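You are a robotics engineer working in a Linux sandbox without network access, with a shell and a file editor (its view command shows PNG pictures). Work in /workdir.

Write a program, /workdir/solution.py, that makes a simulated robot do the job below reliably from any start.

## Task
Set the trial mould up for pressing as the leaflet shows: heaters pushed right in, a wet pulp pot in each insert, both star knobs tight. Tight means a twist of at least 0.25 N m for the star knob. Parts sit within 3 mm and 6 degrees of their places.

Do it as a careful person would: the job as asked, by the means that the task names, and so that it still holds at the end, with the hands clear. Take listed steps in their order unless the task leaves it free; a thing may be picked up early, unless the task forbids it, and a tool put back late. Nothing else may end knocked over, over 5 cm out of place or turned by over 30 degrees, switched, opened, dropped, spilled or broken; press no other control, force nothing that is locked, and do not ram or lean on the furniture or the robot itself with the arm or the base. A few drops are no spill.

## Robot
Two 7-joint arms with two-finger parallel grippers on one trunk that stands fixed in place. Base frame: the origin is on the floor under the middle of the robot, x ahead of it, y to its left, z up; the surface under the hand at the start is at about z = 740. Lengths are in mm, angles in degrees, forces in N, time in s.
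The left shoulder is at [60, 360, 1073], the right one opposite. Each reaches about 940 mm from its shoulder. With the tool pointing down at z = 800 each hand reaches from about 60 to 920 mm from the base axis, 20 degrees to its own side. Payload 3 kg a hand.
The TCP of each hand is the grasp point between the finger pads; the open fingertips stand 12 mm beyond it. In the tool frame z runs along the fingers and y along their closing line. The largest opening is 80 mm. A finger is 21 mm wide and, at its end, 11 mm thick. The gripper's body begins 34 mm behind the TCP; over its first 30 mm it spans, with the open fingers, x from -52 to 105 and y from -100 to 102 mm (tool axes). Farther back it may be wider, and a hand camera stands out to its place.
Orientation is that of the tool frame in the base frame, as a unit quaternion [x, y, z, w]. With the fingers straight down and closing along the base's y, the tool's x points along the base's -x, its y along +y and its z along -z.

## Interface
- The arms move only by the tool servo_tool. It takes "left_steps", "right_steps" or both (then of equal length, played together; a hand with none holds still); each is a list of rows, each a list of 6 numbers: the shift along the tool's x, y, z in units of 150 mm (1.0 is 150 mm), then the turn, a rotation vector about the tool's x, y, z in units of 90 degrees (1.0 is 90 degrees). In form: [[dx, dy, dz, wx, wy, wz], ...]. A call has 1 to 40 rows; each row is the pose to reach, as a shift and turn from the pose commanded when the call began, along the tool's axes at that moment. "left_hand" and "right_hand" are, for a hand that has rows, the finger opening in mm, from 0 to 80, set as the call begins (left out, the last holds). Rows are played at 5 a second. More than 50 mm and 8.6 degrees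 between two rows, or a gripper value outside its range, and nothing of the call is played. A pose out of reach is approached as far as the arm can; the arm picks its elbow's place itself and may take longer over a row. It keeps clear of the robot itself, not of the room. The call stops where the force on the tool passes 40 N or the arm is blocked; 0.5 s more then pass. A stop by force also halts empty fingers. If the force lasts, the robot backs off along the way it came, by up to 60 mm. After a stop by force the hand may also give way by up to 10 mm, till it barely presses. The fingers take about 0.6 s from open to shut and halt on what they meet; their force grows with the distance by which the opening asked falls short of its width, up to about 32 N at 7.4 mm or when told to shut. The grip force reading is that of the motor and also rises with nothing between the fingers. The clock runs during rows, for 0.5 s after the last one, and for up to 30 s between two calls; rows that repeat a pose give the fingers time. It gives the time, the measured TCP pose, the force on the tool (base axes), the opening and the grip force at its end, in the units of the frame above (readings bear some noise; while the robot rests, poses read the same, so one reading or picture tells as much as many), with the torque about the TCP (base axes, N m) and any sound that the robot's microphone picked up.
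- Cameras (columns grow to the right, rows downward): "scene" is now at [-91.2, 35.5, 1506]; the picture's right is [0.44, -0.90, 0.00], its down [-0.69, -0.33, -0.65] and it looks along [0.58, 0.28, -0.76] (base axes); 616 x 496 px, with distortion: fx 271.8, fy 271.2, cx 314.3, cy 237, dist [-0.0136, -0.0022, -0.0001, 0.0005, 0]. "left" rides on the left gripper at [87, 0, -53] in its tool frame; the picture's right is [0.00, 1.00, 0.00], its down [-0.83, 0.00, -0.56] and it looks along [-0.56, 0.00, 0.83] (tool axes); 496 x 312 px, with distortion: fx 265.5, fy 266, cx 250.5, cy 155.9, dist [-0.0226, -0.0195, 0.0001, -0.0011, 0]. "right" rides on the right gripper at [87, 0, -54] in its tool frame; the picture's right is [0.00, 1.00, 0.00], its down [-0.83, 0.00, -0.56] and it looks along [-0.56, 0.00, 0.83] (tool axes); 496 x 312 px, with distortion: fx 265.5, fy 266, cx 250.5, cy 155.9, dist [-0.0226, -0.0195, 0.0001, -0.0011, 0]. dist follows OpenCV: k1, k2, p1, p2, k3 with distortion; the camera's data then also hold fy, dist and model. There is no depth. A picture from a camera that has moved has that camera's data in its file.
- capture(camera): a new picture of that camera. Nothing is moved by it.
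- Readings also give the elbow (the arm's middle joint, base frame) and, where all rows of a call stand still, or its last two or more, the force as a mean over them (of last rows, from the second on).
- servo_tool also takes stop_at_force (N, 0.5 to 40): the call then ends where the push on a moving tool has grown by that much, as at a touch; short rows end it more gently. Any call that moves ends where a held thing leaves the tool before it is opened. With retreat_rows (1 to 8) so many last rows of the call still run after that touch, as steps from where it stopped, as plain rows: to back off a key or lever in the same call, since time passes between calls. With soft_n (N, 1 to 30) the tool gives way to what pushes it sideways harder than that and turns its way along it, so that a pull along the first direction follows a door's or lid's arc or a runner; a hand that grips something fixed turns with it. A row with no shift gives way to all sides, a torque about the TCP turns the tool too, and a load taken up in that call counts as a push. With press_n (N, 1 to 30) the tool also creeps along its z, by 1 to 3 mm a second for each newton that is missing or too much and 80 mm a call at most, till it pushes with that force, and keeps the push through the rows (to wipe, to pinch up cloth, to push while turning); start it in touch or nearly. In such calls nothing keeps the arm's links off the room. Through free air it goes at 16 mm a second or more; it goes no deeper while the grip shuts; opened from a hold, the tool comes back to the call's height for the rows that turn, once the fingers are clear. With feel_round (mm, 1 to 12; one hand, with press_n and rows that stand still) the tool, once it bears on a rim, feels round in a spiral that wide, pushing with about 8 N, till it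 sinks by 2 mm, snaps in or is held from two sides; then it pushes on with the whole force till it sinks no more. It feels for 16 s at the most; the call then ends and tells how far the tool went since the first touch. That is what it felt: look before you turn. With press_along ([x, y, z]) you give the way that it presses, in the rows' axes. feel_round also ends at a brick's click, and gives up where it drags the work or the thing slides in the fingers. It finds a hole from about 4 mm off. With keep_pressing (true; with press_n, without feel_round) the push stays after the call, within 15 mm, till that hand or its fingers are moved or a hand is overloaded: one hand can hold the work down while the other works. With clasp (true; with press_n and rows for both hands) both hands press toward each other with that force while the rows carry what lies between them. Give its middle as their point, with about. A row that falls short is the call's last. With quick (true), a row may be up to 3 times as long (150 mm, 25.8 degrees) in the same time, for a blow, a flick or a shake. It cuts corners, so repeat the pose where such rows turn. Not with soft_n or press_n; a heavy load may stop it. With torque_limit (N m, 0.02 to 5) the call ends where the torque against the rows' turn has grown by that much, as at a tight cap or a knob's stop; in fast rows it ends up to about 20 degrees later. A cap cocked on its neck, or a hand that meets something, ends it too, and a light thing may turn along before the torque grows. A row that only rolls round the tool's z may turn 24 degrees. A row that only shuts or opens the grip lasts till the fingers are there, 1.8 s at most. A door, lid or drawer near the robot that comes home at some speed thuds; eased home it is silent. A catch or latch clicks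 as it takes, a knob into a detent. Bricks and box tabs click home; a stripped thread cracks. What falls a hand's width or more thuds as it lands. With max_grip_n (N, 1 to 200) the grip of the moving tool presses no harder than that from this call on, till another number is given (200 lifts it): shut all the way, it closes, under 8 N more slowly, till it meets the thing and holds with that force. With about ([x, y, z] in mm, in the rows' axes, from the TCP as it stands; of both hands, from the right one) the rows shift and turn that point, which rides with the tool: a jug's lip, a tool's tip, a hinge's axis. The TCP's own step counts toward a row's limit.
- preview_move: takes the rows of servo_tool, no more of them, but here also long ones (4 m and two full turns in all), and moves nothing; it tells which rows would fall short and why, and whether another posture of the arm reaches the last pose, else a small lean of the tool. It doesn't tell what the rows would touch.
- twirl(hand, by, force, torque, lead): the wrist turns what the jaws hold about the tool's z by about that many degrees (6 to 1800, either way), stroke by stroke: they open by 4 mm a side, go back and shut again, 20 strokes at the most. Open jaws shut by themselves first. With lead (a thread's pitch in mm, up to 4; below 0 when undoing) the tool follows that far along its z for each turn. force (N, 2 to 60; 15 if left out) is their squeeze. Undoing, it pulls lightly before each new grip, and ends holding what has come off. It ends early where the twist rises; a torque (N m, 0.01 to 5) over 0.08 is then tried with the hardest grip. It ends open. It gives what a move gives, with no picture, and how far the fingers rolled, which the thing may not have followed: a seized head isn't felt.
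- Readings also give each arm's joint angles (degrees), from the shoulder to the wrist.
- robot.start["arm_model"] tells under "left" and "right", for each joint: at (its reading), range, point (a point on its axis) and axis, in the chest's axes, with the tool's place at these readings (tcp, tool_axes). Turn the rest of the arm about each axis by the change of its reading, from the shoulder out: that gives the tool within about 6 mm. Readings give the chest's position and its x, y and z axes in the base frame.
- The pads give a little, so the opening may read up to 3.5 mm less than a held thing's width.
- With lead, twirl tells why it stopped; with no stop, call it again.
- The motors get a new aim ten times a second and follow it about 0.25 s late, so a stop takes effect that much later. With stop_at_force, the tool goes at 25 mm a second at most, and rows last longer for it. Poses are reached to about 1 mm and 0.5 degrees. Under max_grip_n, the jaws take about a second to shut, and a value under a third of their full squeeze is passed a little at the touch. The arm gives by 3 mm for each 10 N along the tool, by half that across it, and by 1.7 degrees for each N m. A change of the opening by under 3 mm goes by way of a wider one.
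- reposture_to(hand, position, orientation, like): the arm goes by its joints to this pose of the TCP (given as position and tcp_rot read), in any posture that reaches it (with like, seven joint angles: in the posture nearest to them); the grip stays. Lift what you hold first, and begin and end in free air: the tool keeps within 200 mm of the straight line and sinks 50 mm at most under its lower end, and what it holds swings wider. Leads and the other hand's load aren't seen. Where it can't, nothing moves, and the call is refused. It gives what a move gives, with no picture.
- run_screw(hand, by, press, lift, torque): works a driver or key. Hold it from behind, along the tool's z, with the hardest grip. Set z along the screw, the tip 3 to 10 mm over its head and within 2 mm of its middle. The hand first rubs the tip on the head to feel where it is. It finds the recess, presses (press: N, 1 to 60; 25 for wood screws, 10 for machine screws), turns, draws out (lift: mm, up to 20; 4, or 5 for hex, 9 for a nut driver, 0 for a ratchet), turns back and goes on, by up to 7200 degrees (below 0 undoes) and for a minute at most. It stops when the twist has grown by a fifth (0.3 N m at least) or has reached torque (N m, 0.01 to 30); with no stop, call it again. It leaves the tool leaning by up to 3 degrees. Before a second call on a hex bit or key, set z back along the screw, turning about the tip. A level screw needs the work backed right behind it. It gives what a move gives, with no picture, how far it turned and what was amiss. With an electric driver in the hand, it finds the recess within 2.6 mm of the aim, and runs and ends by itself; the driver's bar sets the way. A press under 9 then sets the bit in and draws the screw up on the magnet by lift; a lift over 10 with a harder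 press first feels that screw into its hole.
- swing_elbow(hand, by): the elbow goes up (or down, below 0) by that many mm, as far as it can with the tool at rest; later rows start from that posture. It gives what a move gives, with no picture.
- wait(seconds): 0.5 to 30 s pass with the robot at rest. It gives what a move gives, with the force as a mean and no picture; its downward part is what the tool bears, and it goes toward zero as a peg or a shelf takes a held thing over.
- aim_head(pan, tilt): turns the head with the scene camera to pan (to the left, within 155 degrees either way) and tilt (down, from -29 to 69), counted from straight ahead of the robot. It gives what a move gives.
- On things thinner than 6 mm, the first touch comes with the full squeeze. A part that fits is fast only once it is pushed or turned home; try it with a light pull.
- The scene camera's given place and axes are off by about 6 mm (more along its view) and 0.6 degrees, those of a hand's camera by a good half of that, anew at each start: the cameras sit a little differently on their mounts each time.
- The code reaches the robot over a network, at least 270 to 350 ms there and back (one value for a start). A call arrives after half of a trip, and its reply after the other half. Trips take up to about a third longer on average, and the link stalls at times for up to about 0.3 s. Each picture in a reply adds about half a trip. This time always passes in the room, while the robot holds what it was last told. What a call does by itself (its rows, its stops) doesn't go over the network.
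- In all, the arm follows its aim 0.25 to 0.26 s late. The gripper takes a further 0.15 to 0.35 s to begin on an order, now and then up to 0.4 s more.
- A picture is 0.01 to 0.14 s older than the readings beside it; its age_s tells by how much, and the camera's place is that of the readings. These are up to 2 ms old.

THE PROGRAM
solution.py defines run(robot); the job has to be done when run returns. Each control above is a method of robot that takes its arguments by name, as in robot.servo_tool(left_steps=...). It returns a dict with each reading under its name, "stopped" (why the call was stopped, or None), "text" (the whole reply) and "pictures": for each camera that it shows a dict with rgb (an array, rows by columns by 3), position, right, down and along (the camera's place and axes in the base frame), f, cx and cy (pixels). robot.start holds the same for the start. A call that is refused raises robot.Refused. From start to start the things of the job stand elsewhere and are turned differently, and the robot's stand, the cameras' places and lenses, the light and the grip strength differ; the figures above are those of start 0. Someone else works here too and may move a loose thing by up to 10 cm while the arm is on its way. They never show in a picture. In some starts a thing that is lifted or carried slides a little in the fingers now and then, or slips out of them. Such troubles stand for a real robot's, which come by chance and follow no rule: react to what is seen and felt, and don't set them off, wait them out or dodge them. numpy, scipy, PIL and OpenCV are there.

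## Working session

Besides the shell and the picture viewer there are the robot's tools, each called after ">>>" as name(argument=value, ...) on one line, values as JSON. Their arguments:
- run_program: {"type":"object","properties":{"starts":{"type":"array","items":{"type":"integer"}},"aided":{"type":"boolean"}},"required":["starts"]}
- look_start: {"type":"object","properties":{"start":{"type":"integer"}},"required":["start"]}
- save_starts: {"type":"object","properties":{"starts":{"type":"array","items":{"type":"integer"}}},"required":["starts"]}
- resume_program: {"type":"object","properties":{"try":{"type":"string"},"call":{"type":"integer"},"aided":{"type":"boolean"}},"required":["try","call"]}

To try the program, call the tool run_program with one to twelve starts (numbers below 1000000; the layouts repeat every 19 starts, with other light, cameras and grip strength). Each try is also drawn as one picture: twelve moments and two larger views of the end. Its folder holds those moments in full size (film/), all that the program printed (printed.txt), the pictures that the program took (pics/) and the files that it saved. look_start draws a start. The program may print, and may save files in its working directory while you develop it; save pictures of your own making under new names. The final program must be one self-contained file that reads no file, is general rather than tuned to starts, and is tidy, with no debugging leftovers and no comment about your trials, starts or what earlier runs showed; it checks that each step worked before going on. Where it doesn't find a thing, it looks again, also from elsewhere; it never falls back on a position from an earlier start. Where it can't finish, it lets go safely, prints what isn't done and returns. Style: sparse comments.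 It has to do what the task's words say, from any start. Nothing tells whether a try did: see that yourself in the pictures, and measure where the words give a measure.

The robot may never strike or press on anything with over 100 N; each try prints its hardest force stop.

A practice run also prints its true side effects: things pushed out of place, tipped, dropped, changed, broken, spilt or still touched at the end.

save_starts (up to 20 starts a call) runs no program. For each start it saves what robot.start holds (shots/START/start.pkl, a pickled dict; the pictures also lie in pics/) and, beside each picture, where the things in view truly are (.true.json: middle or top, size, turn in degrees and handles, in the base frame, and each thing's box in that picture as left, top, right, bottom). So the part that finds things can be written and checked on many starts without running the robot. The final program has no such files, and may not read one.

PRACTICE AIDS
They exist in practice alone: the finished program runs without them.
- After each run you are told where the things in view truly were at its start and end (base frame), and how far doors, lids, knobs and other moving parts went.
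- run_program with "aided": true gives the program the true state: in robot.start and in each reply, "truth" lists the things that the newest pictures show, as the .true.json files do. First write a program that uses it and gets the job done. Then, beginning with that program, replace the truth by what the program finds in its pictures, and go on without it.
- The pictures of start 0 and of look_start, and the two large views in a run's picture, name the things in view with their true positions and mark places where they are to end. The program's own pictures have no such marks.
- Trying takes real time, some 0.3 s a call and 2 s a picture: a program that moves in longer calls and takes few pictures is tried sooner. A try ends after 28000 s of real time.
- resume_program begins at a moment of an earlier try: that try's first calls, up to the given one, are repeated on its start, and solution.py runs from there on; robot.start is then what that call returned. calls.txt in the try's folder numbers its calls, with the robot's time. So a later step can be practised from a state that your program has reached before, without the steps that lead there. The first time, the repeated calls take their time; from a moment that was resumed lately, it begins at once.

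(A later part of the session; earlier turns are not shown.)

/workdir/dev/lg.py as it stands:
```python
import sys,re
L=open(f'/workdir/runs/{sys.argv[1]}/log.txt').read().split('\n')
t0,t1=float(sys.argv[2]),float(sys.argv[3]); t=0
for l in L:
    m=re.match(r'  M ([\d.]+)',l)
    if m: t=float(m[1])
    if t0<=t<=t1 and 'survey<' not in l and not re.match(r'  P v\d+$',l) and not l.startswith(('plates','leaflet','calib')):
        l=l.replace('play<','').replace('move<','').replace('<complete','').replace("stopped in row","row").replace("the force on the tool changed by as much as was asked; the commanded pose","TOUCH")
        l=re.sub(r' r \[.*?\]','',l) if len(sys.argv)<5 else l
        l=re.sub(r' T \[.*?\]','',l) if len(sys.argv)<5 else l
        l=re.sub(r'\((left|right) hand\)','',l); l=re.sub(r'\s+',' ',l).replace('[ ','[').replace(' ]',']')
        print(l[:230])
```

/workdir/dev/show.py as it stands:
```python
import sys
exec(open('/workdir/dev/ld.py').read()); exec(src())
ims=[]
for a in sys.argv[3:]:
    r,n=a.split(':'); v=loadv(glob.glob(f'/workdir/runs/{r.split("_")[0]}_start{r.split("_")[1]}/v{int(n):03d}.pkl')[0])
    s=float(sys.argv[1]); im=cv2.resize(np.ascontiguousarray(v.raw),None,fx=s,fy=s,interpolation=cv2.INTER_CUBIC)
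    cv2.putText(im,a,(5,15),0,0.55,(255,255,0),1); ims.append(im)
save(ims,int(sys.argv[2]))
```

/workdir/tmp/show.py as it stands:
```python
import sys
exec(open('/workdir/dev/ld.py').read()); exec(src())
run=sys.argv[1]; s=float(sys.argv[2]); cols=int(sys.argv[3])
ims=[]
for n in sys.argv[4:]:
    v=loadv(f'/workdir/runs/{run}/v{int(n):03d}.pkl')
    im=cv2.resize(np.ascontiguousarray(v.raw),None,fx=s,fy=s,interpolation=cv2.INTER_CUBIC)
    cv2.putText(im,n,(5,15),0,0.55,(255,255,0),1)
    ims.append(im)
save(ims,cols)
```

```bash
cd /workdir && grep -n "survey" runs/024_start35/log.txt | sed -n 13,30p | sed 's/ r \[.*\] w/ w/' | cut -c1-230; python3 dev/lg.py 024_start35 700 905 | grep -v "anchor<\|^base fit" | cut -c1-190
```

```text
23:  M 22.8 l survey<advance<persist aim [391.9 650.  977.2] 0 -34 0 d [-0.8 -0.5 -0.5] w 20.3 0.0 
25:  M 22.8 r survey<advance<persist aim [391.9  50.  977.2] 0 -34 0 d [ 0.8  0.  -0.6] w 19.5 0.1 
214:  M 294.5 l anchor<survey<advance<persist aim [334.4 442.  867.1] -58 -0 0 d [-0.2 -0.8 -1.7] w 71.8 0.1 
216:  M 301.1 l survey<advance<persist aim [371.9 440.  977.2] 0 -34 0 d [ 0.4 -1.4 -0.8] w 79.7 0.0 
218:  M 301.1 r survey<advance<persist aim [ 371.9 -160.   977.2] 0 -34 0 d [ 0.4  1.  -0.2] w 79.6 0.1 
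220:  M 304.4 l survey<advance<persist aim [507.4 440.  985.9] 0 -24 0 d [-2.   0.   1.2] w 19.7 0.0 
222:  M 304.4 r survey<advance<persist aim [ 507.4 -160.   985.9] 0 -24 0 d [ 2.4 -0.2  0.2] w 19.9 0.0 
224:  M 307.6 l survey<advance<persist aim [ 631.1  440.  1027.1] 0 -14 0 d [-3.  -0.1 -1.2] w 79.8 0.1 
226:  M 307.6 r survey<advance<persist aim [ 631.1 -160.  1027.1] 0 -14 0 d [-0.2  0.7 -0.9] w 80.0 0.0 
228:  M 311.5 l survey<advance<persist aim [ 631.1  740.  1027.1] 0 -14 0 d [-0.2 -8.2 -0.7] w 19.7 0.0 ['right hand out of reach, approached as far as the arm can: row 9 (row 9: the arm is stretched; short by 12.0 m']
230:  M 311.5 r survey<advance<persist aim [ 631.1  140.  1027.1] 0 -14 0 d [  0.7 -20.1  -2.8] w 19.7 0.0 ['right hand out of reach, approached as far as the arm can: row 9 (row 9: the arm is stretched; short by 12.0 m']
232:  M 314.8 l survey<advance<persist aim [507.4 740.  985.9] 0 -24 0 d [ 0.2 -8.6  1.7] w 79.9 0.1 
234:  M 314.8 r survey<advance<persist aim [507.4 140.  985.9] 0 -24 0 d [ -0.2 -19.7  -1.8] w 79.6 0.1 
236:  M 318.1 l survey<advance<persist aim [371.9 740.  977.2] 0 -34 0 d [-0.4 -8.2  0.6] w 20.7 0.0 
238:  M 318.1 r survey<advance<persist aim [371.9 140.  977.2] 0 -34 0 d [ -0.5 -20.5  -1.4] w 20.4 0.0 
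278:  M 419.7 l anchor<survey<advance<persist aim [664.  336.  817.4] -41 0 0 d [-0.1 -0.7 -0.4] w 65.8 0.0 
280:  M 428.2 l survey<advance<persist aim [381.9 260.  977.2] 0 -34 0 d [0.3 0.2 0.4] w 79.7 0.1 
282:  M 428.2 r survey<advance<persist aim [ 381.9 -340.   977.2] 0 -34 0 d [ -2.5 -20.2  -0.6] w 79.7 0.0 
 M 704.7 l travel<park aim [392. 650. 980.] -0 0 0 d [-1.1 0.3 -1.2] F [0.5, 1.0, 0.4] w 79.8 0.0 
 M 709.1 r travel<pick aim [554.9 -195.5 818.] 90 0 0 d [-2. -20. -3.] F [-0.1, 0.8, -0.7] w 44.9 0.1 
 P v101 sleeve [555.0, -195.0, 758.0] y-107 t0
sight sleeve [556.02 -195.65 740.] [1.14 -0.11 0.] 0.96 [0. 0. 0.]
grasp right sleeve [556.02 -195.65 770. 90. -0. 0.] 0 1
 M 711.3 r glide<pick aim [556. -195.6 808.4] 90 0 0 d [-2.6 -20.7 -1.1] F [0.1, -0.7, 0.2] w 44.9 0.0 
 M 713.9 r touch<pick<fetch aim [556. -195.6 770.] 90 0 0 d [-2.1 -20.3 -1.8] F [-1.1, 0.6, 0.6] w 44.9 0.0 
 M 716.1 r grip<pick<fetch aim [556. -195.6 770.] 90 0 0 d [-2.2 -20.4 -1.8] F [-0.2, 0.5, 1.0] w 0.3 31.1 
 M 718.2 r set_fingers<grip<pick aim [556. -195.6 770.] 90 0 0 d [-2.2 -20.4 -1.8] F [0.5, -0.2, 0.0] w 45.1 0.0 
SETBACK grasp failed
 M 719.8 r glide<pick aim [556. -195.6 818.] 90 0 0 d [-1.4 -22.5 -1.3] F [0.4, 0.0, -0.1] w 45.1 0.1 
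grasp right sleeve [556.02 -195.65 770. 120. -0. 0.] 0 1
 M 722.4 r travel<pick aim [556. -195.6 818.] 120 0 0 d [-2.9 -20.8 -2.] F [0.5, -0.5, 0.3] w 45.1 0.2 
 P v102 sleeve [556.0, -187.0, 758.0] y-102 t0
sight sleeve [555.7 -186.89 740.] [-0.32 8.76 0.] 0.95 [0. 0. 0.]
grasp right sleeve [555.7 -186.89 770. 120. -0. 0.] 0 10
 M 724.6 r glide<pick aim [555.7 -186.9 808.4] 120 0 0 d [-1.4 -21.8 -1.3] F [0.7, 0.1, -0.6] w 45.1 0.1 
 M 727.2 r touch<pick<fetch aim [555.7 -186.9 770.] 120 0 0 d [-2.7 -20.1 -1.] F [0.6, 0.1, 0.4] w 45.1 0.1 
 M 729.3 r grip<pick<fetch aim [555.7 -186.9 770.] 120 0 0 d [-2.6 -20.1 -0.8] F [0.0, -0.5, 0.4] w 0.2 31.1 
 M 731.1 r set_fingers<grip<pick aim [555.7 -186.9 770.] 120 0 0 d [-2.6 -20.1 -0.8] F [0.5, 0.0, -0.5] w 45.1 0.2 
SETBACK grasp failed
 M 732.7 r glide<pick aim [555.7 -186.9 818.] 120 0 0 d [-2.1 -21.6 -0.9] F [0.0, 0.5, -0.5] w 45.1 0.1 
grasp right sleeve [555.7 -186.89 770. 60. -0. 0.] 0 1
 M 736.1 r travel<pick aim [555.7 -186.9 818.] 60 0 0 d [-2.5 -21.4 -0.7] F [-0.6, 0.2, 1.0] w 45.1 0.1 
 P v103 sleeve [543.0, -188.0, 758.0] y-119 t0
sight sleeve [541.97 -187.89 740.] [-13.73 -1. 0.] 0.94 [0. 0. 0.]
grasp right sleeve [541.97 -187.89 770. 60. -0. 0.] 0 15
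 M 738.5 r travel<pick aim [542. -187.9 818.] 60 0 0 d [-1.5 -21.4 -2.1] F [0.3, -0.3, 0.0] w 45.1 0.1 
 P v104 sleeve [543.0, -188.0, 758.0] y-119 t0
sight sleeve [541.88 -189.24 740.] [-0.1 -1.36 0.] 0.91 [0. 0. 0.]
grasp right sleeve [541.88 -189.24 770. 60. -0. 0.] 0 2
 M 740.7 r glide<pick aim [541.9 -189.2 808.4] 60 0 0 d [-1.3 -21. -1.5] F [-0.6, 0.0, -0.8] w 45.1 0.1 
 M 743.4 r touch<pick<fetch aim [541.9 -189.2 770.] 60 0 0 d [-2.3 -21.3 -0.8] F [0.1, -1.4, 0.0] w 45.1 0.1 
 M 745.6 r grip<pick<fetch aim [541.9 -189.2 770.] 60 0 0 d [-1.8 -21.2 -0.7] F [-0.2, 0.3, 0.9] w 0.1 27.7 
 M 747.4 r set_fingers<grip<pick aim [541.9 -189.2 770.] 60 0 0 d [-1.8 -21.2 -0.7] F [-0.2, -0.1, -0.3] w 45.1 0.1 
SETBACK grasp failed
 M 749.0 r glide<pick aim [541.9 -189.2 818.] 60 0 0 d [-2.5 -21.3 -0.4] F [0.0, 0.3, 0.2] w 45.1 0.1 
grasp right sleeve [541.88 -189.24 770. 90. -0. 0.] 0 0
 M 751.6 r travel<pick aim [541.9 -189.2 818.] 90 0 0 d [-2.1 -21. -0.2] F [-0.2, 0.9, 0.4] w 45.1 0.0 
 P v105 sleeve [548.0, -188.0, 758.0] y-109 t0
sight sleeve [547.99 -187.39 740.] [6.11 1.85 0.] 0.96 [0. 0. 0.]
grasp right sleeve [547.99 -187.39 770. 150. -0. 0.] 0 27
 M 755.7 r travel<pick aim [548. -187.4 818.] 150 0 0 d [-1.5 -21.5 0.] F [0.8, 1.0, 0.4] w 45.1 0.0 
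 P v106 sleeve [548.0, -188.0, 758.0] y-109 t0
sight sleeve [548.79 -188.19 740.] [0.8 -0.79 0.] 0.95 [0. 0. 0.]
grasp right sleeve [548.79 -188.19 770. 150. -0. 0.] 0 3
 M 758.0 r glide<pick aim [548.8 -188.2 808.4] 150 0 0 d [-0.7 -21.7 -1.4] F [0.5, 0.4, 0.8] w 45.1 0.0 
 M 760.1 r touch<pick<fetch aim [548.8 -188.2 770.] 150 0 0 d [-1.8 -21.4 17.8] F [0.1, -0.6, -0.5] w 45.1 0.0 ['row 6 : TOUCH now l']
SETBACK grasp failed
 M 761.5 r glide<pick aim [548.8 -188.2 818.] 150 0 0 d [-1.9 -20.2 1.6] F [-0.1, 0.1, -0.6] w 45.1 0.0 
grasp right sleeve [548.79 -188.19 770. 30. -0. 0.] 0 2
 M 767.8 r travel<pick aim [548.8 -188.2 818.] 30 0 0 d [-1. -0.4 0.7] F [0.0, -0.1, 0.2] w 45.1 0.0 
 P v107 sleeve [548.0, -188.0, 758.0] y-109 t0
sight sleeve [546. -188.55 740.] [-2.79 -0.36 0.] 0.91 [0. 0. 0.]
grasp right sleeve [546. -188.55 770. 30. -0. 0.] 0 5
 M 770.1 r glide<pick aim [546. -188.5 808.4] 30 0 0 d [-0.5 -0.3 1.] F [0.2, 0.6, 0.4] w 45.1 0.0 
 M 772.7 r touch<pick<fetch aim [546. -188.5 770.] 30 0 0 d [-0.8 0. 1.3] F [-0.4, -0.5, -0.6] w 45.1 0.0 
 M 774.7 r grip<pick<fetch aim [546. -188.5 770.] 30 0 0 d [-0.8 -0.1 0.9] F [-0.1, -0.2, -0.5] w 23.7 40.2 
 P v108 sleeve [548.0, -188.0, 759.0] y-108 t0
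 M 779.5 r travel<present aim [505. 40.2 900.] 90 0 0 d [-1.2 -1.1 -0.3] F [0.0, 0.5, -0.7] w 23.7 40.0 
 P v109 insert [505.0, 85.0, 800.0] y115 t0 sleeve [505.0, 43.0, 889.0] y-48 t0
 M 781.3 r glide<present aim [504.9 39.9 886.6] 90 0 0 d [0.1 0.6 0.3] F [-0.1, 0.1, -0.7] w 23.7 40.5 
 M 785.9 r touch<fit_upright<advance aim [504.9 39.9 815.6] 90 0 0 d [0.2 -2.4 5.8] F [-0.9, -4.5, 1.6] w 23.7 40.1 ['row 19 : TOUCH now ']
 M 788.1 r set_fingers<release<fit_upright aim [504.9 39.9 821.4] 90 0 0 d [0.2 -2.4 0.] F [0.3, -0.3, 0.0] w 44.7 0.1 
 M 789.8 r glide<rise aim [504.9 39.9 890.] 90 0 0 d [-1. -1.1 -0.6] F [0.3, -0.2, 0.8] w 44.7 0.1 
 M 792.8 r travel<view_base aim [504.8 5.4 915.] 90 0 0 d [1.6 -1.7 0.8] F [0.1, 0.9, 0.2] w 79.4 0.0 
 P v110 sleeve [505.0, 40.0, 810.0] y-48 t0
misplaced sleeve [array([0.36, -1.55, 0.])]
STEP 11 sleeve (0.0, 110.0, 792.0)
grasp right sleeve [673.56 -187.08 770. 90. -0. 0.] 0 2
 M 797.6 r travel<pick aim [673.6 -187.1 818.] 90 0 0 d [1.9 -1.6 -0.7] F [0.4, -0.2, 0.7] w 44.8 0.1 
 P v111 sleeve [676.0, -185.0, 758.0] y128 t0
sight sleeve [676.32 -187.12 740.] [2.75 -0.03 0.] 0.95 [0. 0. 0.]
grasp right sleeve [676.32 -187.12 770. 90. -0. 0.] 0 3
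 M 799.8 r glide<pick aim [676.3 -187.1 808.4] 90 0 0 d [0.8 -1.7 0.8] F [0.1, -0.1, 0.5] w 44.8 0.0 
 M 802.5 r touch<pick<fetch aim [676.3 -187.1 770.] 90 0 0 d [-1. 0.8 0.5] F [0.6, 0.6, -0.5] w 44.8 0.1 
 M 804.5 r grip<pick<fetch aim [676.3 -187.1 770.] 90 0 0 d [-1.1 0.9 0.5] F [0.5, -0.4, 0.2] w 24.0 39.0 
 P v112 sleeve [676.0, -185.0, 758.0] y128 t0
 M 812.3 r travel<present aim [505.4 260.5 900.] 90 0 0 d [-0.1 -1.8 0.4] F [-0.3, -0.2, -0.9] w 24.0 39.9 
 P v113 sleeve [505.0, 261.0, 887.0] y128 t0
 M 814.1 r glide<present aim [505.3 260.6 886.4] 90 0 0 d [2. 0. -0.8] F [-0.9, 0.3, -0.3] w 24.0 39.8 
 M 816.5 r touch<fit_upright<advance aim [505.3 260.6 815.4] 90 0 0 d [-0.1 -0.2 48.4] F [0.3, -0.1, -0.9] w 23.7 38.9 ['row 8 : TOUCH now l']
 M 818.1 r fit_upright<advance<persist aim [505.3 260.6 863.8] 90 0 0 d [-1.6 0.3 -14.] F [-1.7, -4.6, 4.3] w 23.7 39.2 
 M 821.2 r touch<fit_upright<advance aim [503.7 260.9 815.4] 90 -0 -0 d [2.2 -1.7 7.] F [-1.8, -3.9, 1.7] w 23.7 39.4 ['row 11 : TOUCH now ']
 M 823.2 r set_fingers<release<fit_upright aim [503.7 260.9 822.4] 90 -0 -0 d [2.2 -1.7 -0.1] F [-0.2, -0.6, 0.7] w 44.7 0.0 
 M 824.8 r glide<rise aim [503.7 260.9 890.] 90 -0 -0 d [1.2 0.6 -3.3] F [1.0, -0.1, 1.4] w 44.7 0.0 
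 M 828.2 r travel<view_base aim [505.3 224.9 915.] 90 0 0 d [0.4 -0.4 1.4] F [-0.4, 0.2, 0.3] w 79.8 0.1 
 P v114 heater [477.0, 214.0, 764.0] y-90 t90 insert [505.0, 213.0, 800.0] y22 t0 lp pot [504.0, 214.0, 810.0] y75 t0 sleeve [505.0, 260.0, 810.0] y133 t0
misplaced sleeve [array([0.31, -0.22, 0.])]
STEP 12 punch plate (0.0, 0.0, 838.0)
grasp left punch plate [616.48 126.27 776.78 -87.69 -0.23 -18.35] 0 46
 M 836.4 r travel<park aim [400. -500. 980.] -0 0 0 d [0.9 -3.1 1.9] F [-0.2, -0.1, 0.0] w 79.8 0.0 
 M 845.6 l travel<pick aim [638.5 126.9 843.2] -88 -0 -18 d [-3.2 -1.4 -0.7] F [-0.8, 0.4, 0.2] w 62.1 0.0 
 P v115 plate [618.0, 127.0, 760.0] y-88 t0
sight punch plate [618.17 126.55 778.97] [1.67 0.29 0.18] 0.95 [-88.43 -0.06 0.35]
grasp left punch plate [618.17 126.55 776.97 -88.43 0. -18.] 0 45
 M 848.0 l glide<pick aim [635.5 127. 830.2] -88 0 -18 d [-3.5 -1.1 -1.3] F [0.2, -1.0, 0.4] w 62.1 0.0 
 M 851.4 l touch<pick<fetch aim [618.2 126.5 777.] -88 0 -18 d [-4.5 -0.4 -2.1] F [-0.1, 0.4, -0.7] w 62.1 0.0 
 M 853.4 l grip<pick<fetch aim [618.2 126.5 777.] -88 0 -18 d [-4.4 -0.4 -1.8] F [0.6, 0.1, 0.3] w 47.8 40.4 
 P v116 plate [615.0, 127.0, 760.0] y-88 t2
 M 859.5 l travel<present aim [505.2 149.8 900.] -90 0 0 d [-2.9 0.4 -2.9] F [0.1, 1.2, -3.8] w 47.8 40.0 
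 M 860.9 l glide<present aim [505.2 149.8 869.1] -90 0 0 d [-2.1 2.4 -2.1] F [0.4, 0.8, -5.4] w 47.8 40.0 
 M 863.3 l touch<fit_upright<advance aim [505.2 149.8 826.1] -90 0 0 d [-2.5 -0.6 18.4] F [-0.2, 0.9, -1.7] w 47.8 39.9 ['row 8 : TOUCH now li']
 M 864.9 l fit_upright<advance<persist aim [505.2 149.8 844.5] -90 0 0 d [-2.5 -0.6 -0.1] F [-4.3, -2.2, 4.9] w 47.8 40.1 
 M 866.2 l touch<fit_upright<advance aim [502.7 149.2 826.1] -90 0 -0 d [0. 0. 18.4] F [-0.4, -0.7, -2.1] w 47.8 39.7 ['row 2 : TOUCH now li']
 M 883.5 l fit_upright<advance<persist aim [502.7 149.2 844.5] -90 -0 -0 d [-0.9 -2. -2.5] F [9.6, 7.0, 4.1] w 48.1 40.1 ['the left tool went since the first touch: [0.6, -1.0, -2.0]']
 M 885.0 l touch<fit_upright<advance aim [501.8 147.2 826.1] -90 -1 -3 d [-0.1 0.2 16.2] F [1.3, 0.8, -1.1] w 48.1 39.4 ['row 3 : TOUCH now li']
 M 902.4 l fit_upright<advance<persist aim [501.8 147.2 842.3] -90 -1 -3 d [-0.7 2.7 -0.9] F [-4.2, 2.6, 4.1] w 48.1 39.2 ['the left tool went since the first touch: [0.2, 1.8, -1.5]']
 M 903.7 l touch<fit_upright<advance aim [501.1 149.9 826.1] -90 -2 -4 d [0. 0. 15.2] F [-2.7, 0.1, -0.9] w 48.1 39.8 ['row 3 : TOUCH now li']
SETBACK the punch plate doesn't go home
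```

```bash
cd /workdir && python3 dev/show.py 1.3 3 024_35:115 024_35:116 024_35:117 024_35:118 024_35:131 024_35:132; python3 dev/lg.py 024_start35 904 1000 | grep -v "anchor<\|^base fit" | cut -c1-190; grep "^plates\|^BENCH" runs/024_start35/log.txt | tail -12 | cut -c1-400
```

```text
 M 905.1 l glide<rise aim [501.1 149.9 891.3] -90 -2 -4 d [1.1 -0.2 -2.1] F [0.0, 0.0, -4.4] w 48.1 39.5 
set down punch plate [504. -144. 774.07 -90.32 0. 0.] [504. -143.67 779.] -90.32223480610472 0.0
 M 911.7 l travel<set_down aim [504. -144. 792.1] -90 0 0 d [0.5 -0.5 -1.6] F [0.2, 0.3, -5.6] w 48.1 39.9 
 M 914.3 l touch<set_down<free_hands aim [504. -144. 768.1] -90 0 0 d [-0.7 0.2 7.1] F [0.6, 0.0, -3.0] w 47.4 38.9 ['row 8 : TOUCH now li']
 M 916.1 l set_fingers<release<set_down aim [504. -144. 775.2] -90 0 0 d [-0.7 0.2 0.] F [0.2, -1.0, 1.1] w 61.3 0.0 
 M 917.5 l glide<rise aim [504. -144. 822.1] -90 0 0 d [0.3 0.8 0.4] F [-0.4, 0.0, 0.0] w 61.3 0.1 
 M 926.1 l travel<park aim [392. 650. 980.] -0 0 0 d [1. 2.3 -0.2] F [0.5, -0.3, -0.2] w 61.3 0.1 
 P v120 plate [498.0, -144.0, 758.0] y-90 t65
 P v122 r knob [616.0, -124.0, 749.0] y-140 t0
 P v126 insert [505.0, 150.0, 800.0] y-124 t0 heater [477.0, 150.0, 764.0] y-90 t90 lp pot [506.0, 150.0, 810.0] y-65 t0 d base [505.0, 150.0, 794.0] y-90 t0
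BENCH [504.52 149.74 0.] 0.1 [('r knob', [469.0, -307.0, 740.0], 0, 0, 0), ('r knob', [615.0, -124.0, 740.0], 0, 0, 0), (' plate', [480.0, -144.0, 765.0], -90, 0, 66)]
STEP 12 punch plate (0.0, 0.0, 838.0)
 M 967.1 r travel<park aim [400. -500. 980.] -0 0 0 d [0.1 -23.7 -0.9] F [-0.5, 0.1, 0.2] w 19.7 0.1 
 M 973.3 l travel<view_base aim [504.5 184.7 915.] -90 0 0 d [2.2 -9.1 0.] F [-0.5, -1.0, -0.3] w 79.8 0.1 
 P v129 heater [477.0, 214.0, 764.0] y-90 t90 insert [505.0, 150.0, 800.0] y-124 t0 heater [477.0, 150.0, 764.0] y-90 t90 insert [506.0, 214.0, 800.0] y21 t0 lp pot [506.0, 150.0, 810.0] y-6
misplaced punch plate []
 M 978.1 l travel<right_plate aim [463.8 -144. 874.3] -0 0 0 d [-0.2 -9.4 2.2] F [-0.5, -0.1, 0.2] w 79.8 0.0 
 P v130 plate [498.0, -144.0, 758.0] y-90 t65
sight punch plate [480.55 -144.58 765.92] [0.62 -0.65 1.24] 0.86 [-90.19 0.06 66.26]
 M 980.6 l right_plate<pick aim [464.3 -144.5 834.2] -0 0 0 d [-0.3 -9.6 0.2] F [0.4, 0.1, 0.7] w 0.1 20.8 
 M 983.2 l touch<right_plate<pick aim [464.3 -144.5 794.2] -0 0 0 d [-1.2 -9. -0.1] F [0.0, -0.1, 0.1] w 0.1 20.5 
 M 988.0 l right_plate<pick<fetch aim [526.2 -144.7 793.8] -0 0 0 d [1.9 -8.2 1.5] F [1.1, -0.1, 0.8] w 0.1 20.7 
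 M 989.4 l glide<rise aim [526.2 -144.7 843.8] -0 0 0 d [-0.6 -10.1 0.2] F [0.1, -0.5, -1.2] w 0.1 20.2 
grasp left punch plate [523.42 -144.72 772.5 -90.19 -0. 0.] 0 0
 M 994.0 l travel<pick aim [523.4 -144.7 842.5] -90 0 0 d [0.3 -8.7 0.] F [-0.2, 0.0, 0.0] w 62.0 0.0 
 P v131 plate [515.0, -144.0, 758.0] y-88 t65
 M 997.1 l glide<rise aim [523.4 -144.7 952.5] -90 0 0 d [0.4 -7.7 0.2] F [0.4, 0.1, 0.8] w 62.0 0.0 
 P v132 plate [515.0, -144.0, 758.0] y-88 t65
SETBACK the punch plate isn't where it was
plates []
plates [(array([ 599., -172.,  766.]), np.float64(0.43), array([-73.,  -0.,  66.])), (array([ 627., -166.,  766.]), np.float64(0.25), array([107.,   0.,  65.]))]
plates []
plates [(array([ 590., -141.,  766.]), np.float64(0.84), array([-73.,  -0.,  65.])), (array([ 617., -135.,  766.]), np.float64(0.42), array([107.,   0.,  69.]))]
plates []
plates [(array([ 591., -141.,  766.]), np.float64(0.67), array([-73.,   0.,  65.])), (array([ 618., -134.,  766.]), np.float64(0.34), array([107.,   0.,  67.]))]
plates []
plates [(array([ 590., -137.,  765.]), np.float64(0.61), array([-73.,  -0.,  65.])), (array([ 616., -127.,  765.]), np.float64(0.32), array([107.,   0.,  67.]))]
plates []
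plates [(array([ 592., -140.,  765.]), np.float64(0.64), array([-72.,  -0.,  65.])), (array([ 619., -131.,  766.]), np.float64(0.3), array([108.,   0.,  66.]))]
plates []
plates [(array([ 593., -141.,  766.]), np.float64(0.66), array([-72.,   0.,  65.])), (array([ 621., -136.,  765.]), np.float64(0.4), array([108.,   0.,  66.]))]
```

View /workdir/tmp/m.png

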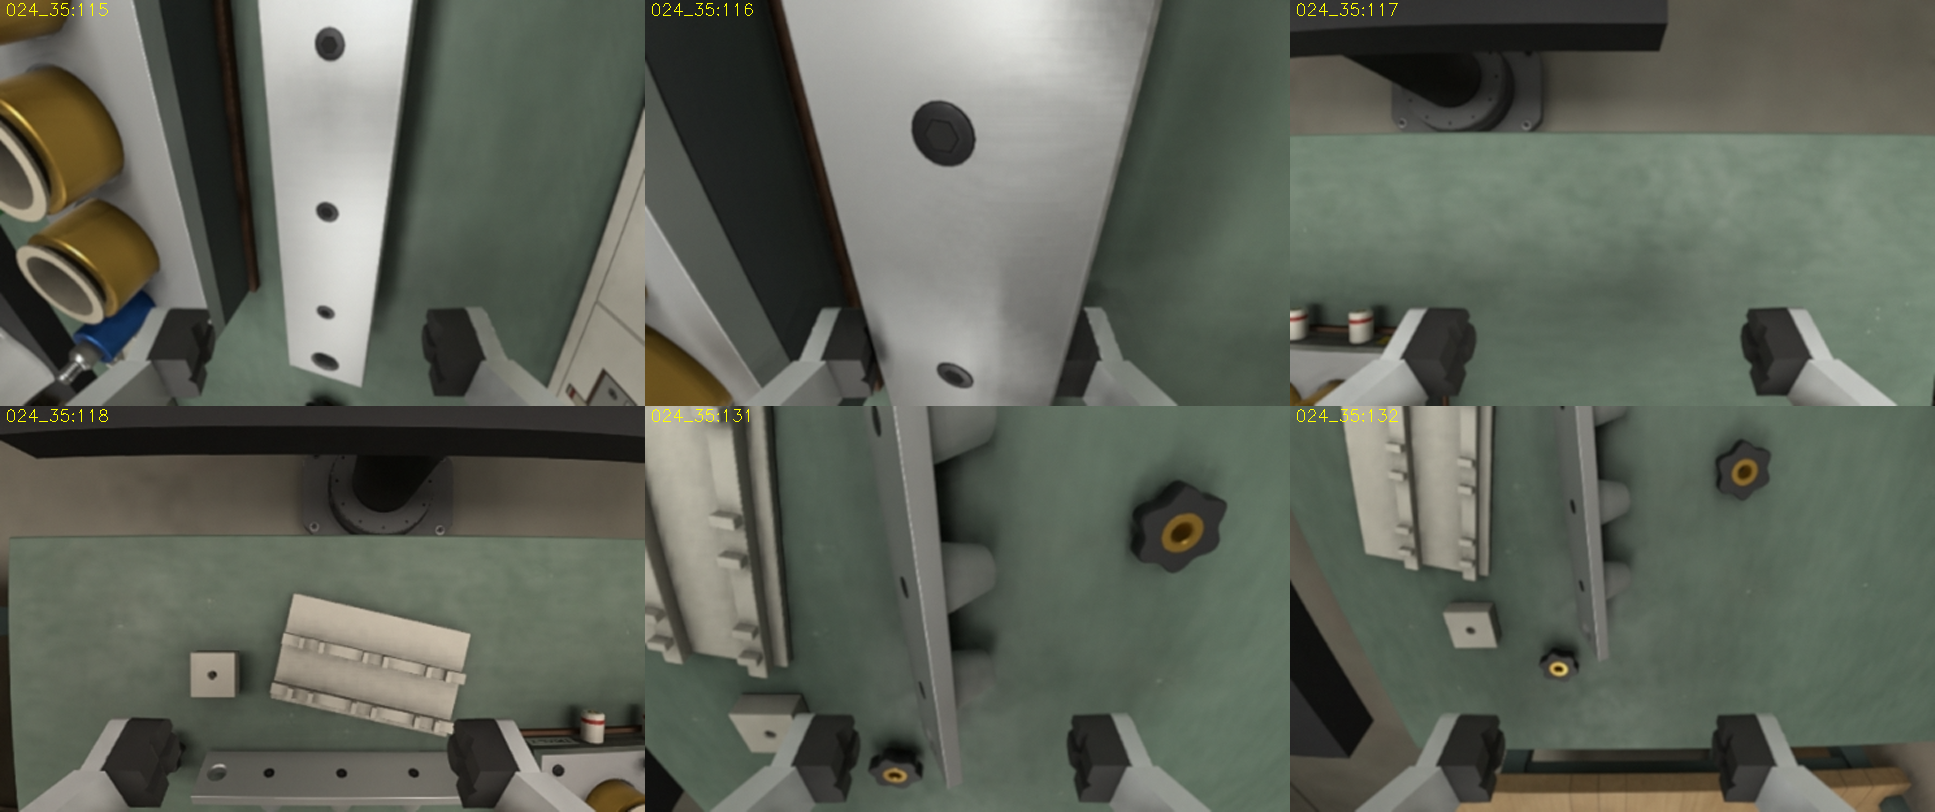

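```bash
cd /workdir && grep -n "STEP 12" runs/024_start20/log.txt; awk '/STEP 12/{f=1} /STEP 13/{f=0} f' runs/024_start20/log.txt | grep -v "anchor<\|^base fit" | sed 's/ r \[[^]]*\]//; s/ T \[[^]]*\]//; s/play<//; s/move<//; s/  */ /g' | cut -c1-170; echo; awk '/STEP 12/{f=1} f' runs/024_start35/log.txt | grep -A3 "play<right_plate" | grep "P v\|right_plate" | sed 's/ r \[[^]]*\]//; s/ T \[[^]]*\]//; s/play<//; s/move<//; s/  */ /g' | cut -c1-150 | head -20;  grep "P v.* plate" runs/024_start35/log.txt | sed 's/\(P v[0-9]*\).* plate/\1/' | tr '\n' ';' | cut -c1-1200
```

```text
523:STEP 12 punch plate (0.0, 0.0, 838.0)
STEP 12 punch plate (0.0, 0.0, 838.0)
 M 800.3 l travel<right_plate aim [595.7 631.9 874.6] 7 0 0 d [-0.7 -1. -0.9] F [1.1, 0.8, -0.1] w 79.5 0.0 
 P v100 plate [630.0, 637.0, 758.0] y-82 t65
sight punch plate [612.21 634.97 764.63] [0.72 0.99 0.45] 0.96 [-82.53 0.02 66.77]
 M 802.8 l right_plate<pick aim [595.9 632.8 833.9] 7 0 0 d [-1.9 0.1 0.6] F [-0.1, -0.2, 0.7] w 0.0 25.5 
 M 805.5 l touch<right_plate<pick aim [595.9 632.8 793.9] 7 0 0 d [-0.4 1.4 -0.6] F [0.5, 0.7, -0.4] w 0.0 25.1 
 M 810.3 l right_plate<pick<fetch aim [657.7 640.9 793.8] 7 0 0 d [-3. -0.2 4.8] F [0.8, 0.7, 3.9] w 0.0 26.0 ['stopped in row 19 (left hand): the force on the tool chang
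 M 811.7 l glide<rise aim [654.7 640.7 848.6] 7 -0 -0 d [-1. -1.7 -3.2] F [-0.2, -0.1, -0.5] w 0.0 25.4 
grasp left punch plate [651.04 670.32 772.5 -82.53 -0. 0. ] 0 30
 M 817.4 l travel<pick aim [651. 670.3 842.5] -83 0 0 d [ 0.7 1.3 -0.5] F [-0.5, -0.2, -0.3] w 62.1 0.0 
 P v101 plate [626.0, 638.0, 758.0] y-84 t65
plates []
plates [(array([608., 633., 765.]), np.float64(0.76), array([-85., 0., 65.])), (array([637., 636., 766.]), np.float64(0.33), array([95., -0., 67.]))]
sight punch plate [608.33 632.72 765.42] [-46.62 -7.85 -13.58] 0.76 [-84.58 0.07 65.35]
 M 823.1 l travel<right_plate aim [592.4 631.2 874.5] 5 0 0 d [-1. 0.4 0.8] F [0.5, -0.2, -0.6] w 79.8 0.1 
 P v102 plate [626.0, 638.0, 758.0] y-84 t65
sight punch plate [607.43 636.81 765.49] [-0.89 4.1 0.07] 0.89 [-84.33 -0.03 66.91]
 M 825.7 l right_plate<pick aim [591.1 635.2 833.9] 6 0 0 d [-1.3 0.5 -1.1] F [0.3, -0.3, 0.3] w 0.0 24.9 
 M 828.3 l touch<right_plate<pick aim [591.1 635.2 793.9] 6 0 0 d [0.1 0.2 1.1] F [-0.6, -0.3, 0.0] w 0.0 24.4 
 M 832.9 l right_plate<pick<fetch aim [653.2 641.4 793.8] 6 0 0 d [ 0.2 0.8 -0.2] F [0.8, 0.5, 0.7] w 0.0 25.0 
 M 834.4 l glide<rise aim [653.2 641.4 843.8] 6 0 0 d [ 0. -0.9 0.9] F [-0.5, 0.2, 0.1] w 0.0 25.0 
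grasp left punch plate [647.43 670.93 772.5 -84.33 -0. 0. ] 0 30
 M 839.0 l travel<pick aim [647.4 670.9 842.5] -84 0 0 d [-0.1 -0.3 0.5] F [0.7, 0.0, 0.4] w 62.0 0.0 
 P v103 plate [634.0, 639.0, 758.0] y-86 t65
plates []
plates [(array([617., 624., 765.]), np.float64(0.68), array([-86., -0., 65.])), (array([644., 625., 766.]), np.float64(0.5), array([94., 0., 71.]))]
sight punch plate [617.26 624.06 765.49] [-33.14 -17.02 -13.51] 0.68 [-85.91 -0.01 65.31]
 M 844.3 l travel<right_plate aim [601.3 622.9 874.5] 4 0 0 d [ 2.7 -0.3 -1.2] F [0.0, 0.2, 0.7] w 80.4 0.1 
 P v104 plate [634.0, 639.0, 758.0] y-86 t65
plates [(array([606., 643., 784.]), np.float64(0.24), array([-85., 1., -2.]))]
plates [(array([618., 638., 766.]), np.float64(0.89), array([-86., -0., 67.])), (array([644., 640., 766.]), np.float64(0.05), array([96., 0., 67.]))]
sight punch plate [617.56 637.57 765.68] [ 0.3 13.51 0.19] 0.89 [-85.92 -0.03 67.03]
 M 847.5 l right_plate<pick aim [601.1 636.4 833.8] 4 0 0 d [-0.9 0.3 -0.2] F [0.4, -0.5, 0.7] w 0.2 25.6 
 M 850.1 l touch<right_plate<pick aim [601.1 636.4 793.8] 4 0 0 d [ 0.7 -0.3 -0.5] F [-0.4, -0.3, 0.3] w 0.2 25.3 
 M 854.8 l right_plate<pick<fetch aim [663.4 640.8 793.8] 4 0 0 d [-4.1 -0. 5.2] F [1.3, 2.6, 3.0] w 0.2 24.8 ['stopped in row 19 (left hand): the force on the tool chang
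 M 856.3 l glide<rise aim [659.3 640.8 849. ] 4 0 -0 d [-1.7 -1.1 -4.2] F [0.0, 0.2, -0.3] w 0.2 25.2 
grasp left punch plate [658.54 670.57 772.5 -85.92 -0. 0. ] 0 30
 M 861.9 l travel<pick aim [658.5 670.6 842.5] -86 0 0 d [-0. -0.3 -0.7] F [0.0, 0.2, -0.7] w 62.3 0.0 
 P v105 plate [653.0, 642.0, 765.0] y-101 t11
plates [(array([663., 706., 780.]), np.float64(0.55), array([79., 3., 0.]))]
plates [(array([641., 629., 766.]), np.float64(0.07), array([79., 0., 70.])), (array([615., 634., 766.]), np.float64(0.14), array([259., -0., 67.]))]
 M 865.5 l glide<rise aim [658.5 670.6 952.5] -86 0 0 d [1.4 0.4 1.3] F [-0.4, 0.8, 0.3] w 62.3 0.0 
 P v106 plate [653.0, 642.0, 765.0] y-101 t11
plates [(array([650., 643., 782.]), np.float64(0.94), array([79., 4., -1.]))]
sight punch plate [649.89 642.76 781.62] [-10.78 2.11 2.62] 0.94 [78.61 3.99 -0.62]
grasp left punch plate [ 655.71 671.66 773.05 -101.39 3.99 0. ] 0 73
 M 869.5 l travel<pick aim [656.7 676.4 842.9] -101 4 0 d [-3.2 1. 1.6] F [0.7, 0.5, 0.2] w 62.3 0.1 
 P v107 plate [653.0, 642.0, 765.0] y-101 t11
sight punch plate [650.73 642.46 781.36] [ 0.84 -0.3 -0.26] 0.7 [78.47 4.45 -2.9 ]
grasp left punch plate [ 656.93 671.21 772.56 -101.3 4.45 2.89] 0 52
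 M 871.8 l glide<pick aim [655. 676. 828.3] -101 4 3 d [-1.3 0.1 -0.3] F [-1.0, -0.7, -0.1] w 62.3 0.1 
 M 875.2 l touch<pick<fetch aim [656.9 671.2 772.6] -101 4 3 d [ 1.2 0.2 -1.5] F [0.2, 0.5, 0.1] w 62.3 0.1 
 M 877.3 l grip<pick<fetch aim [656.9 671.2 772.6] -101 4 3 d [ 1.5 -0. -1.2] F [0.2, 0.2, 0.4] w 48.3 33.0 
 P v108 plate [654.0, 642.0, 765.0] y-102 t10
 M 884.5 l travel<present aim [604.4 230.7 900. ] -90 0 0 d [ 0.4 -0.8 -0.1] F [0.6, -0.2, -3.6] w 48.3 32.9 
 M 885.9 l glide<present aim [604.4 230.7 866.7] -90 0 0 d [ 1. -0.6 -0.3] F [-0.2, -0.2, -4.7] w 48.3 33.3 
 M 889.7 l touch<fit_upright<advance aim [604.4 230.7 823.7] -90 0 0 d [-0.5 -1.7 5.3] F [1.4, -3.4, -4.9] w 48.2 33.2 ['stopped in row 15 (left hand): the force on the t
 M 891.5 l set_fingers<release<fit_upright aim [604.4 230.7 829. ] -90 0 0 d [-0.6 0.4 0.2] F [0.7, 0.0, 1.2] w 62.1 0.1 
 M 893.2 l glide<rise aim [604.4 230.7 890. ] -90 0 0 d [-0.6 1.1 -0.7] F [0.0, 0.0, -0.4] w 62.1 0.0 
 M 895.9 l travel<view_base aim [604.4 235.4 915. ] -90 0 0 d [-0. -0.9 0.5] F [0.2, 0.4, -0.8] w 80.0 0.1 
 P v109 heater [577.0, 264.0, 764.0] y-90 t90 lp pot [605.0, 200.0, 810.0] y-49 t0 insert [605.0, 264.0, 800.0] y-120 t0 heater [577.0, 200.0, 764.0] y-90 t90 insert [605
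misplaced punch plate [array([ 0.51, -0.37, -1.31])]

 M 988.0 l right_plate<pick<fetch aim [ 526.2 -144.7 793.8] -0 0 0 d [ 1.9 -8.2 1.5] F [1.1, -0.1, 0.8] w 0.1 20.7 
 M 1064.8 l right_plate<pick<fetch aim [ 542.4 -144.9 793.8] 2 0 0 d [ 1. -9.3 2.9] F [1.7, -0.4, 3.0] w 0.0 30.8 
 M 1086.5 l right_plate<pick<fetch aim [ 560.4 -141.7 793.8] 5 0 0 d [ -0.6 -10.2 5.1] F [0.6, 1.0, 0.9] w 0.1 30.6 ['stopped in row 19 (left hand): t
 M 1108.9 l right_plate<pick<fetch aim [ 582.8 -138.9 793.8] 9 0 0 d [-0.8 -0.3 -0.6] F [-0.6, 0.7, -0.1] w 0.0 30.8 
 M 1133.2 l right_plate<pick<fetch aim [ 592.5 -137.8 793.8] 9 0 0 d [0.3 0.3 0.1] F [-0.1, 0.3, 0.2] w 0.0 27.7 
 M 1157.7 l right_plate<pick<fetch aim [ 604.5 -136.4 793.8] 9 0 0 d [0.3 0. 3.7] F [0.6, 0.0, 7.8] w 0.2 31.0 
 M 1191.0 r right_plate<pick<fetch aim [ 624.3 -133. 793.8] 11 0 0 d [ 1.2 -24.2 2.5] F [0.4, 0.0, 0.3] w 0.0 31.3 
 M 1273.0 r right_plate<pick<fetch aim [ 626. -131.6 793.8] 12 0 0 d [ 1.8 -23.6 4.8] F [-0.8, 0.5, 0.5] w 0.1 31.1 
 M 1355.1 r right_plate<pick<fetch aim [ 625.7 -131.3 793.8] 12 0 0 d [ 3.6 -23. 2.4] F [1.0, 0.4, -0.1] w 0.0 29.4 
 M 1379.7 r right_plate<pick<fetch aim [ 627.6 -130.5 793.8] 13 0 0 d [ 1.9 -23.6 4.1] F [-0.4, -0.5, 0.2] w 0.0 31.1 
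 M 1404.3 r right_plate<pick<fetch aim [ 628.7 -129.4 793.8] 15 0 0 d [ 2. -23.5 2.6] F [-0.3, 0.1, -0.4] w 0.0 29.0 
 M 1428.9 r right_plate<pick<fetch aim [ 629.8 -128.9 793.8] 15 0 0 d [ 2.2 -24.1 3.3] F [0.0, 0.7, -0.4] w 0.0 20.1 
 M 1511.7 r right_plate<pick<fetch aim [ 631.4 -128.1 793.8] 15 0 0 d [ 2.1 -23.9 1. ] F [-0.6, -0.9, 0.2] w 0.0 30.8 
 M 1536.4 r right_plate<pick<fetch aim [ 632.4 -128.8 793.8] 16 0 0 d [ 2.8 -24.2 1.1] F [-0.2, -0.1, 0.0] w 0.1 30.6 
 M 1561.0 r right_plate<pick<fetch aim [ 633. -127.8 793.8] 17 0 0 d [ 2.5 -25. 1.8] F [0.0, 0.6, -0.3] w 0.1 31.0 
 M 1582.6 r right_plate<pick<fetch aim [ 633.6 -127.2 793.8] 17 0 0 d [ 1.6 -24.7 1.4] F [0.1, 0.2, 0.2] w 0.0 31.1 
 M 1603.5 r right_plate<pick<fetch aim [ 633.8 -126.4 793.8] 17 0 0 d [ 1.9 -23.5 2.5] F [-0.3, -0.8, -1.2] w 0.0 30.5 
 M 1625.2 r right_plate<pick<fetch aim [ 635.3 -125.8 793.8] 18 0 0 d [ 2.8 -25.2 2.4] F [0.3, 0.7, 0.9] w 0.0 30.9 
  P v044 [618.0, 127.0, 760.0] y-88 t0;  P v115 [618.0, 127.0, 760.0] y-88 t0;  P v116 [615.0, 127.0, 760.0] y-88 t2;  P v120 [498.0, -144.0, 758.0] y-90 t65;  P v130 [498.0, -144.0, 758.0] y-90 t65;  P v131 [515.0, -144.0, 758.0] y-88 t65;  P v132 [515.0, -144.0, 758.0] y-88 t65;  P v146 [515.0, -144.0, 758.0] y-88 t65;  P v147 [532.0, -144.0, 758.0] y-85 t65;  P v148 [532.0, -144.0, 758.0] y-85 t65;  P v149 [556.0, -143.0, 758.0] y-81 t65;  P v150 [556.0, -143.0, 758.0] y-81 t65;  P v151 [566.0, -142.0, 758.0] y-81 t65;  P v152 [566.0, -142.0, 758.0] y-81 t65;  P v153 [566.0, -142.0, 758.0] y-81 t65;  P v154 [578.0, -140.0, 758.0] y-81 t65 r knob [616.0, -124.0, 749.0] y-140 t0;  P v155 [578.0, -140.0, 758.0] y-81 t65 r knob [616.0, -124.0, 749.0] y-140 t0;  P v156 [578.0, -140.0, 758.0] y-81 t65;  P v157 [596.0, -138.0, 758.0] y-79 t65;  P v158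 [596.0, -138.0, 758.0] y-79 t65;  P v159 [596.0, -138.0, 758.0] y-79 t65;  P v160 [599.0, -138.0, 758.0] y-78 t65 r knob [633.0, -117.0, 749.0] y-134 t0;  P v161 [599.0, -138.0, 758.0] y-78 t65 r knob [633.0, -117.0, 749.0] y-134 t0;  P v175 [599.0, -138.0, 758.0] y-78 t65;  P v176 [599.0, -138.0, 758.0] y-78 t65 r knob [633.0, -117.0, 74
```

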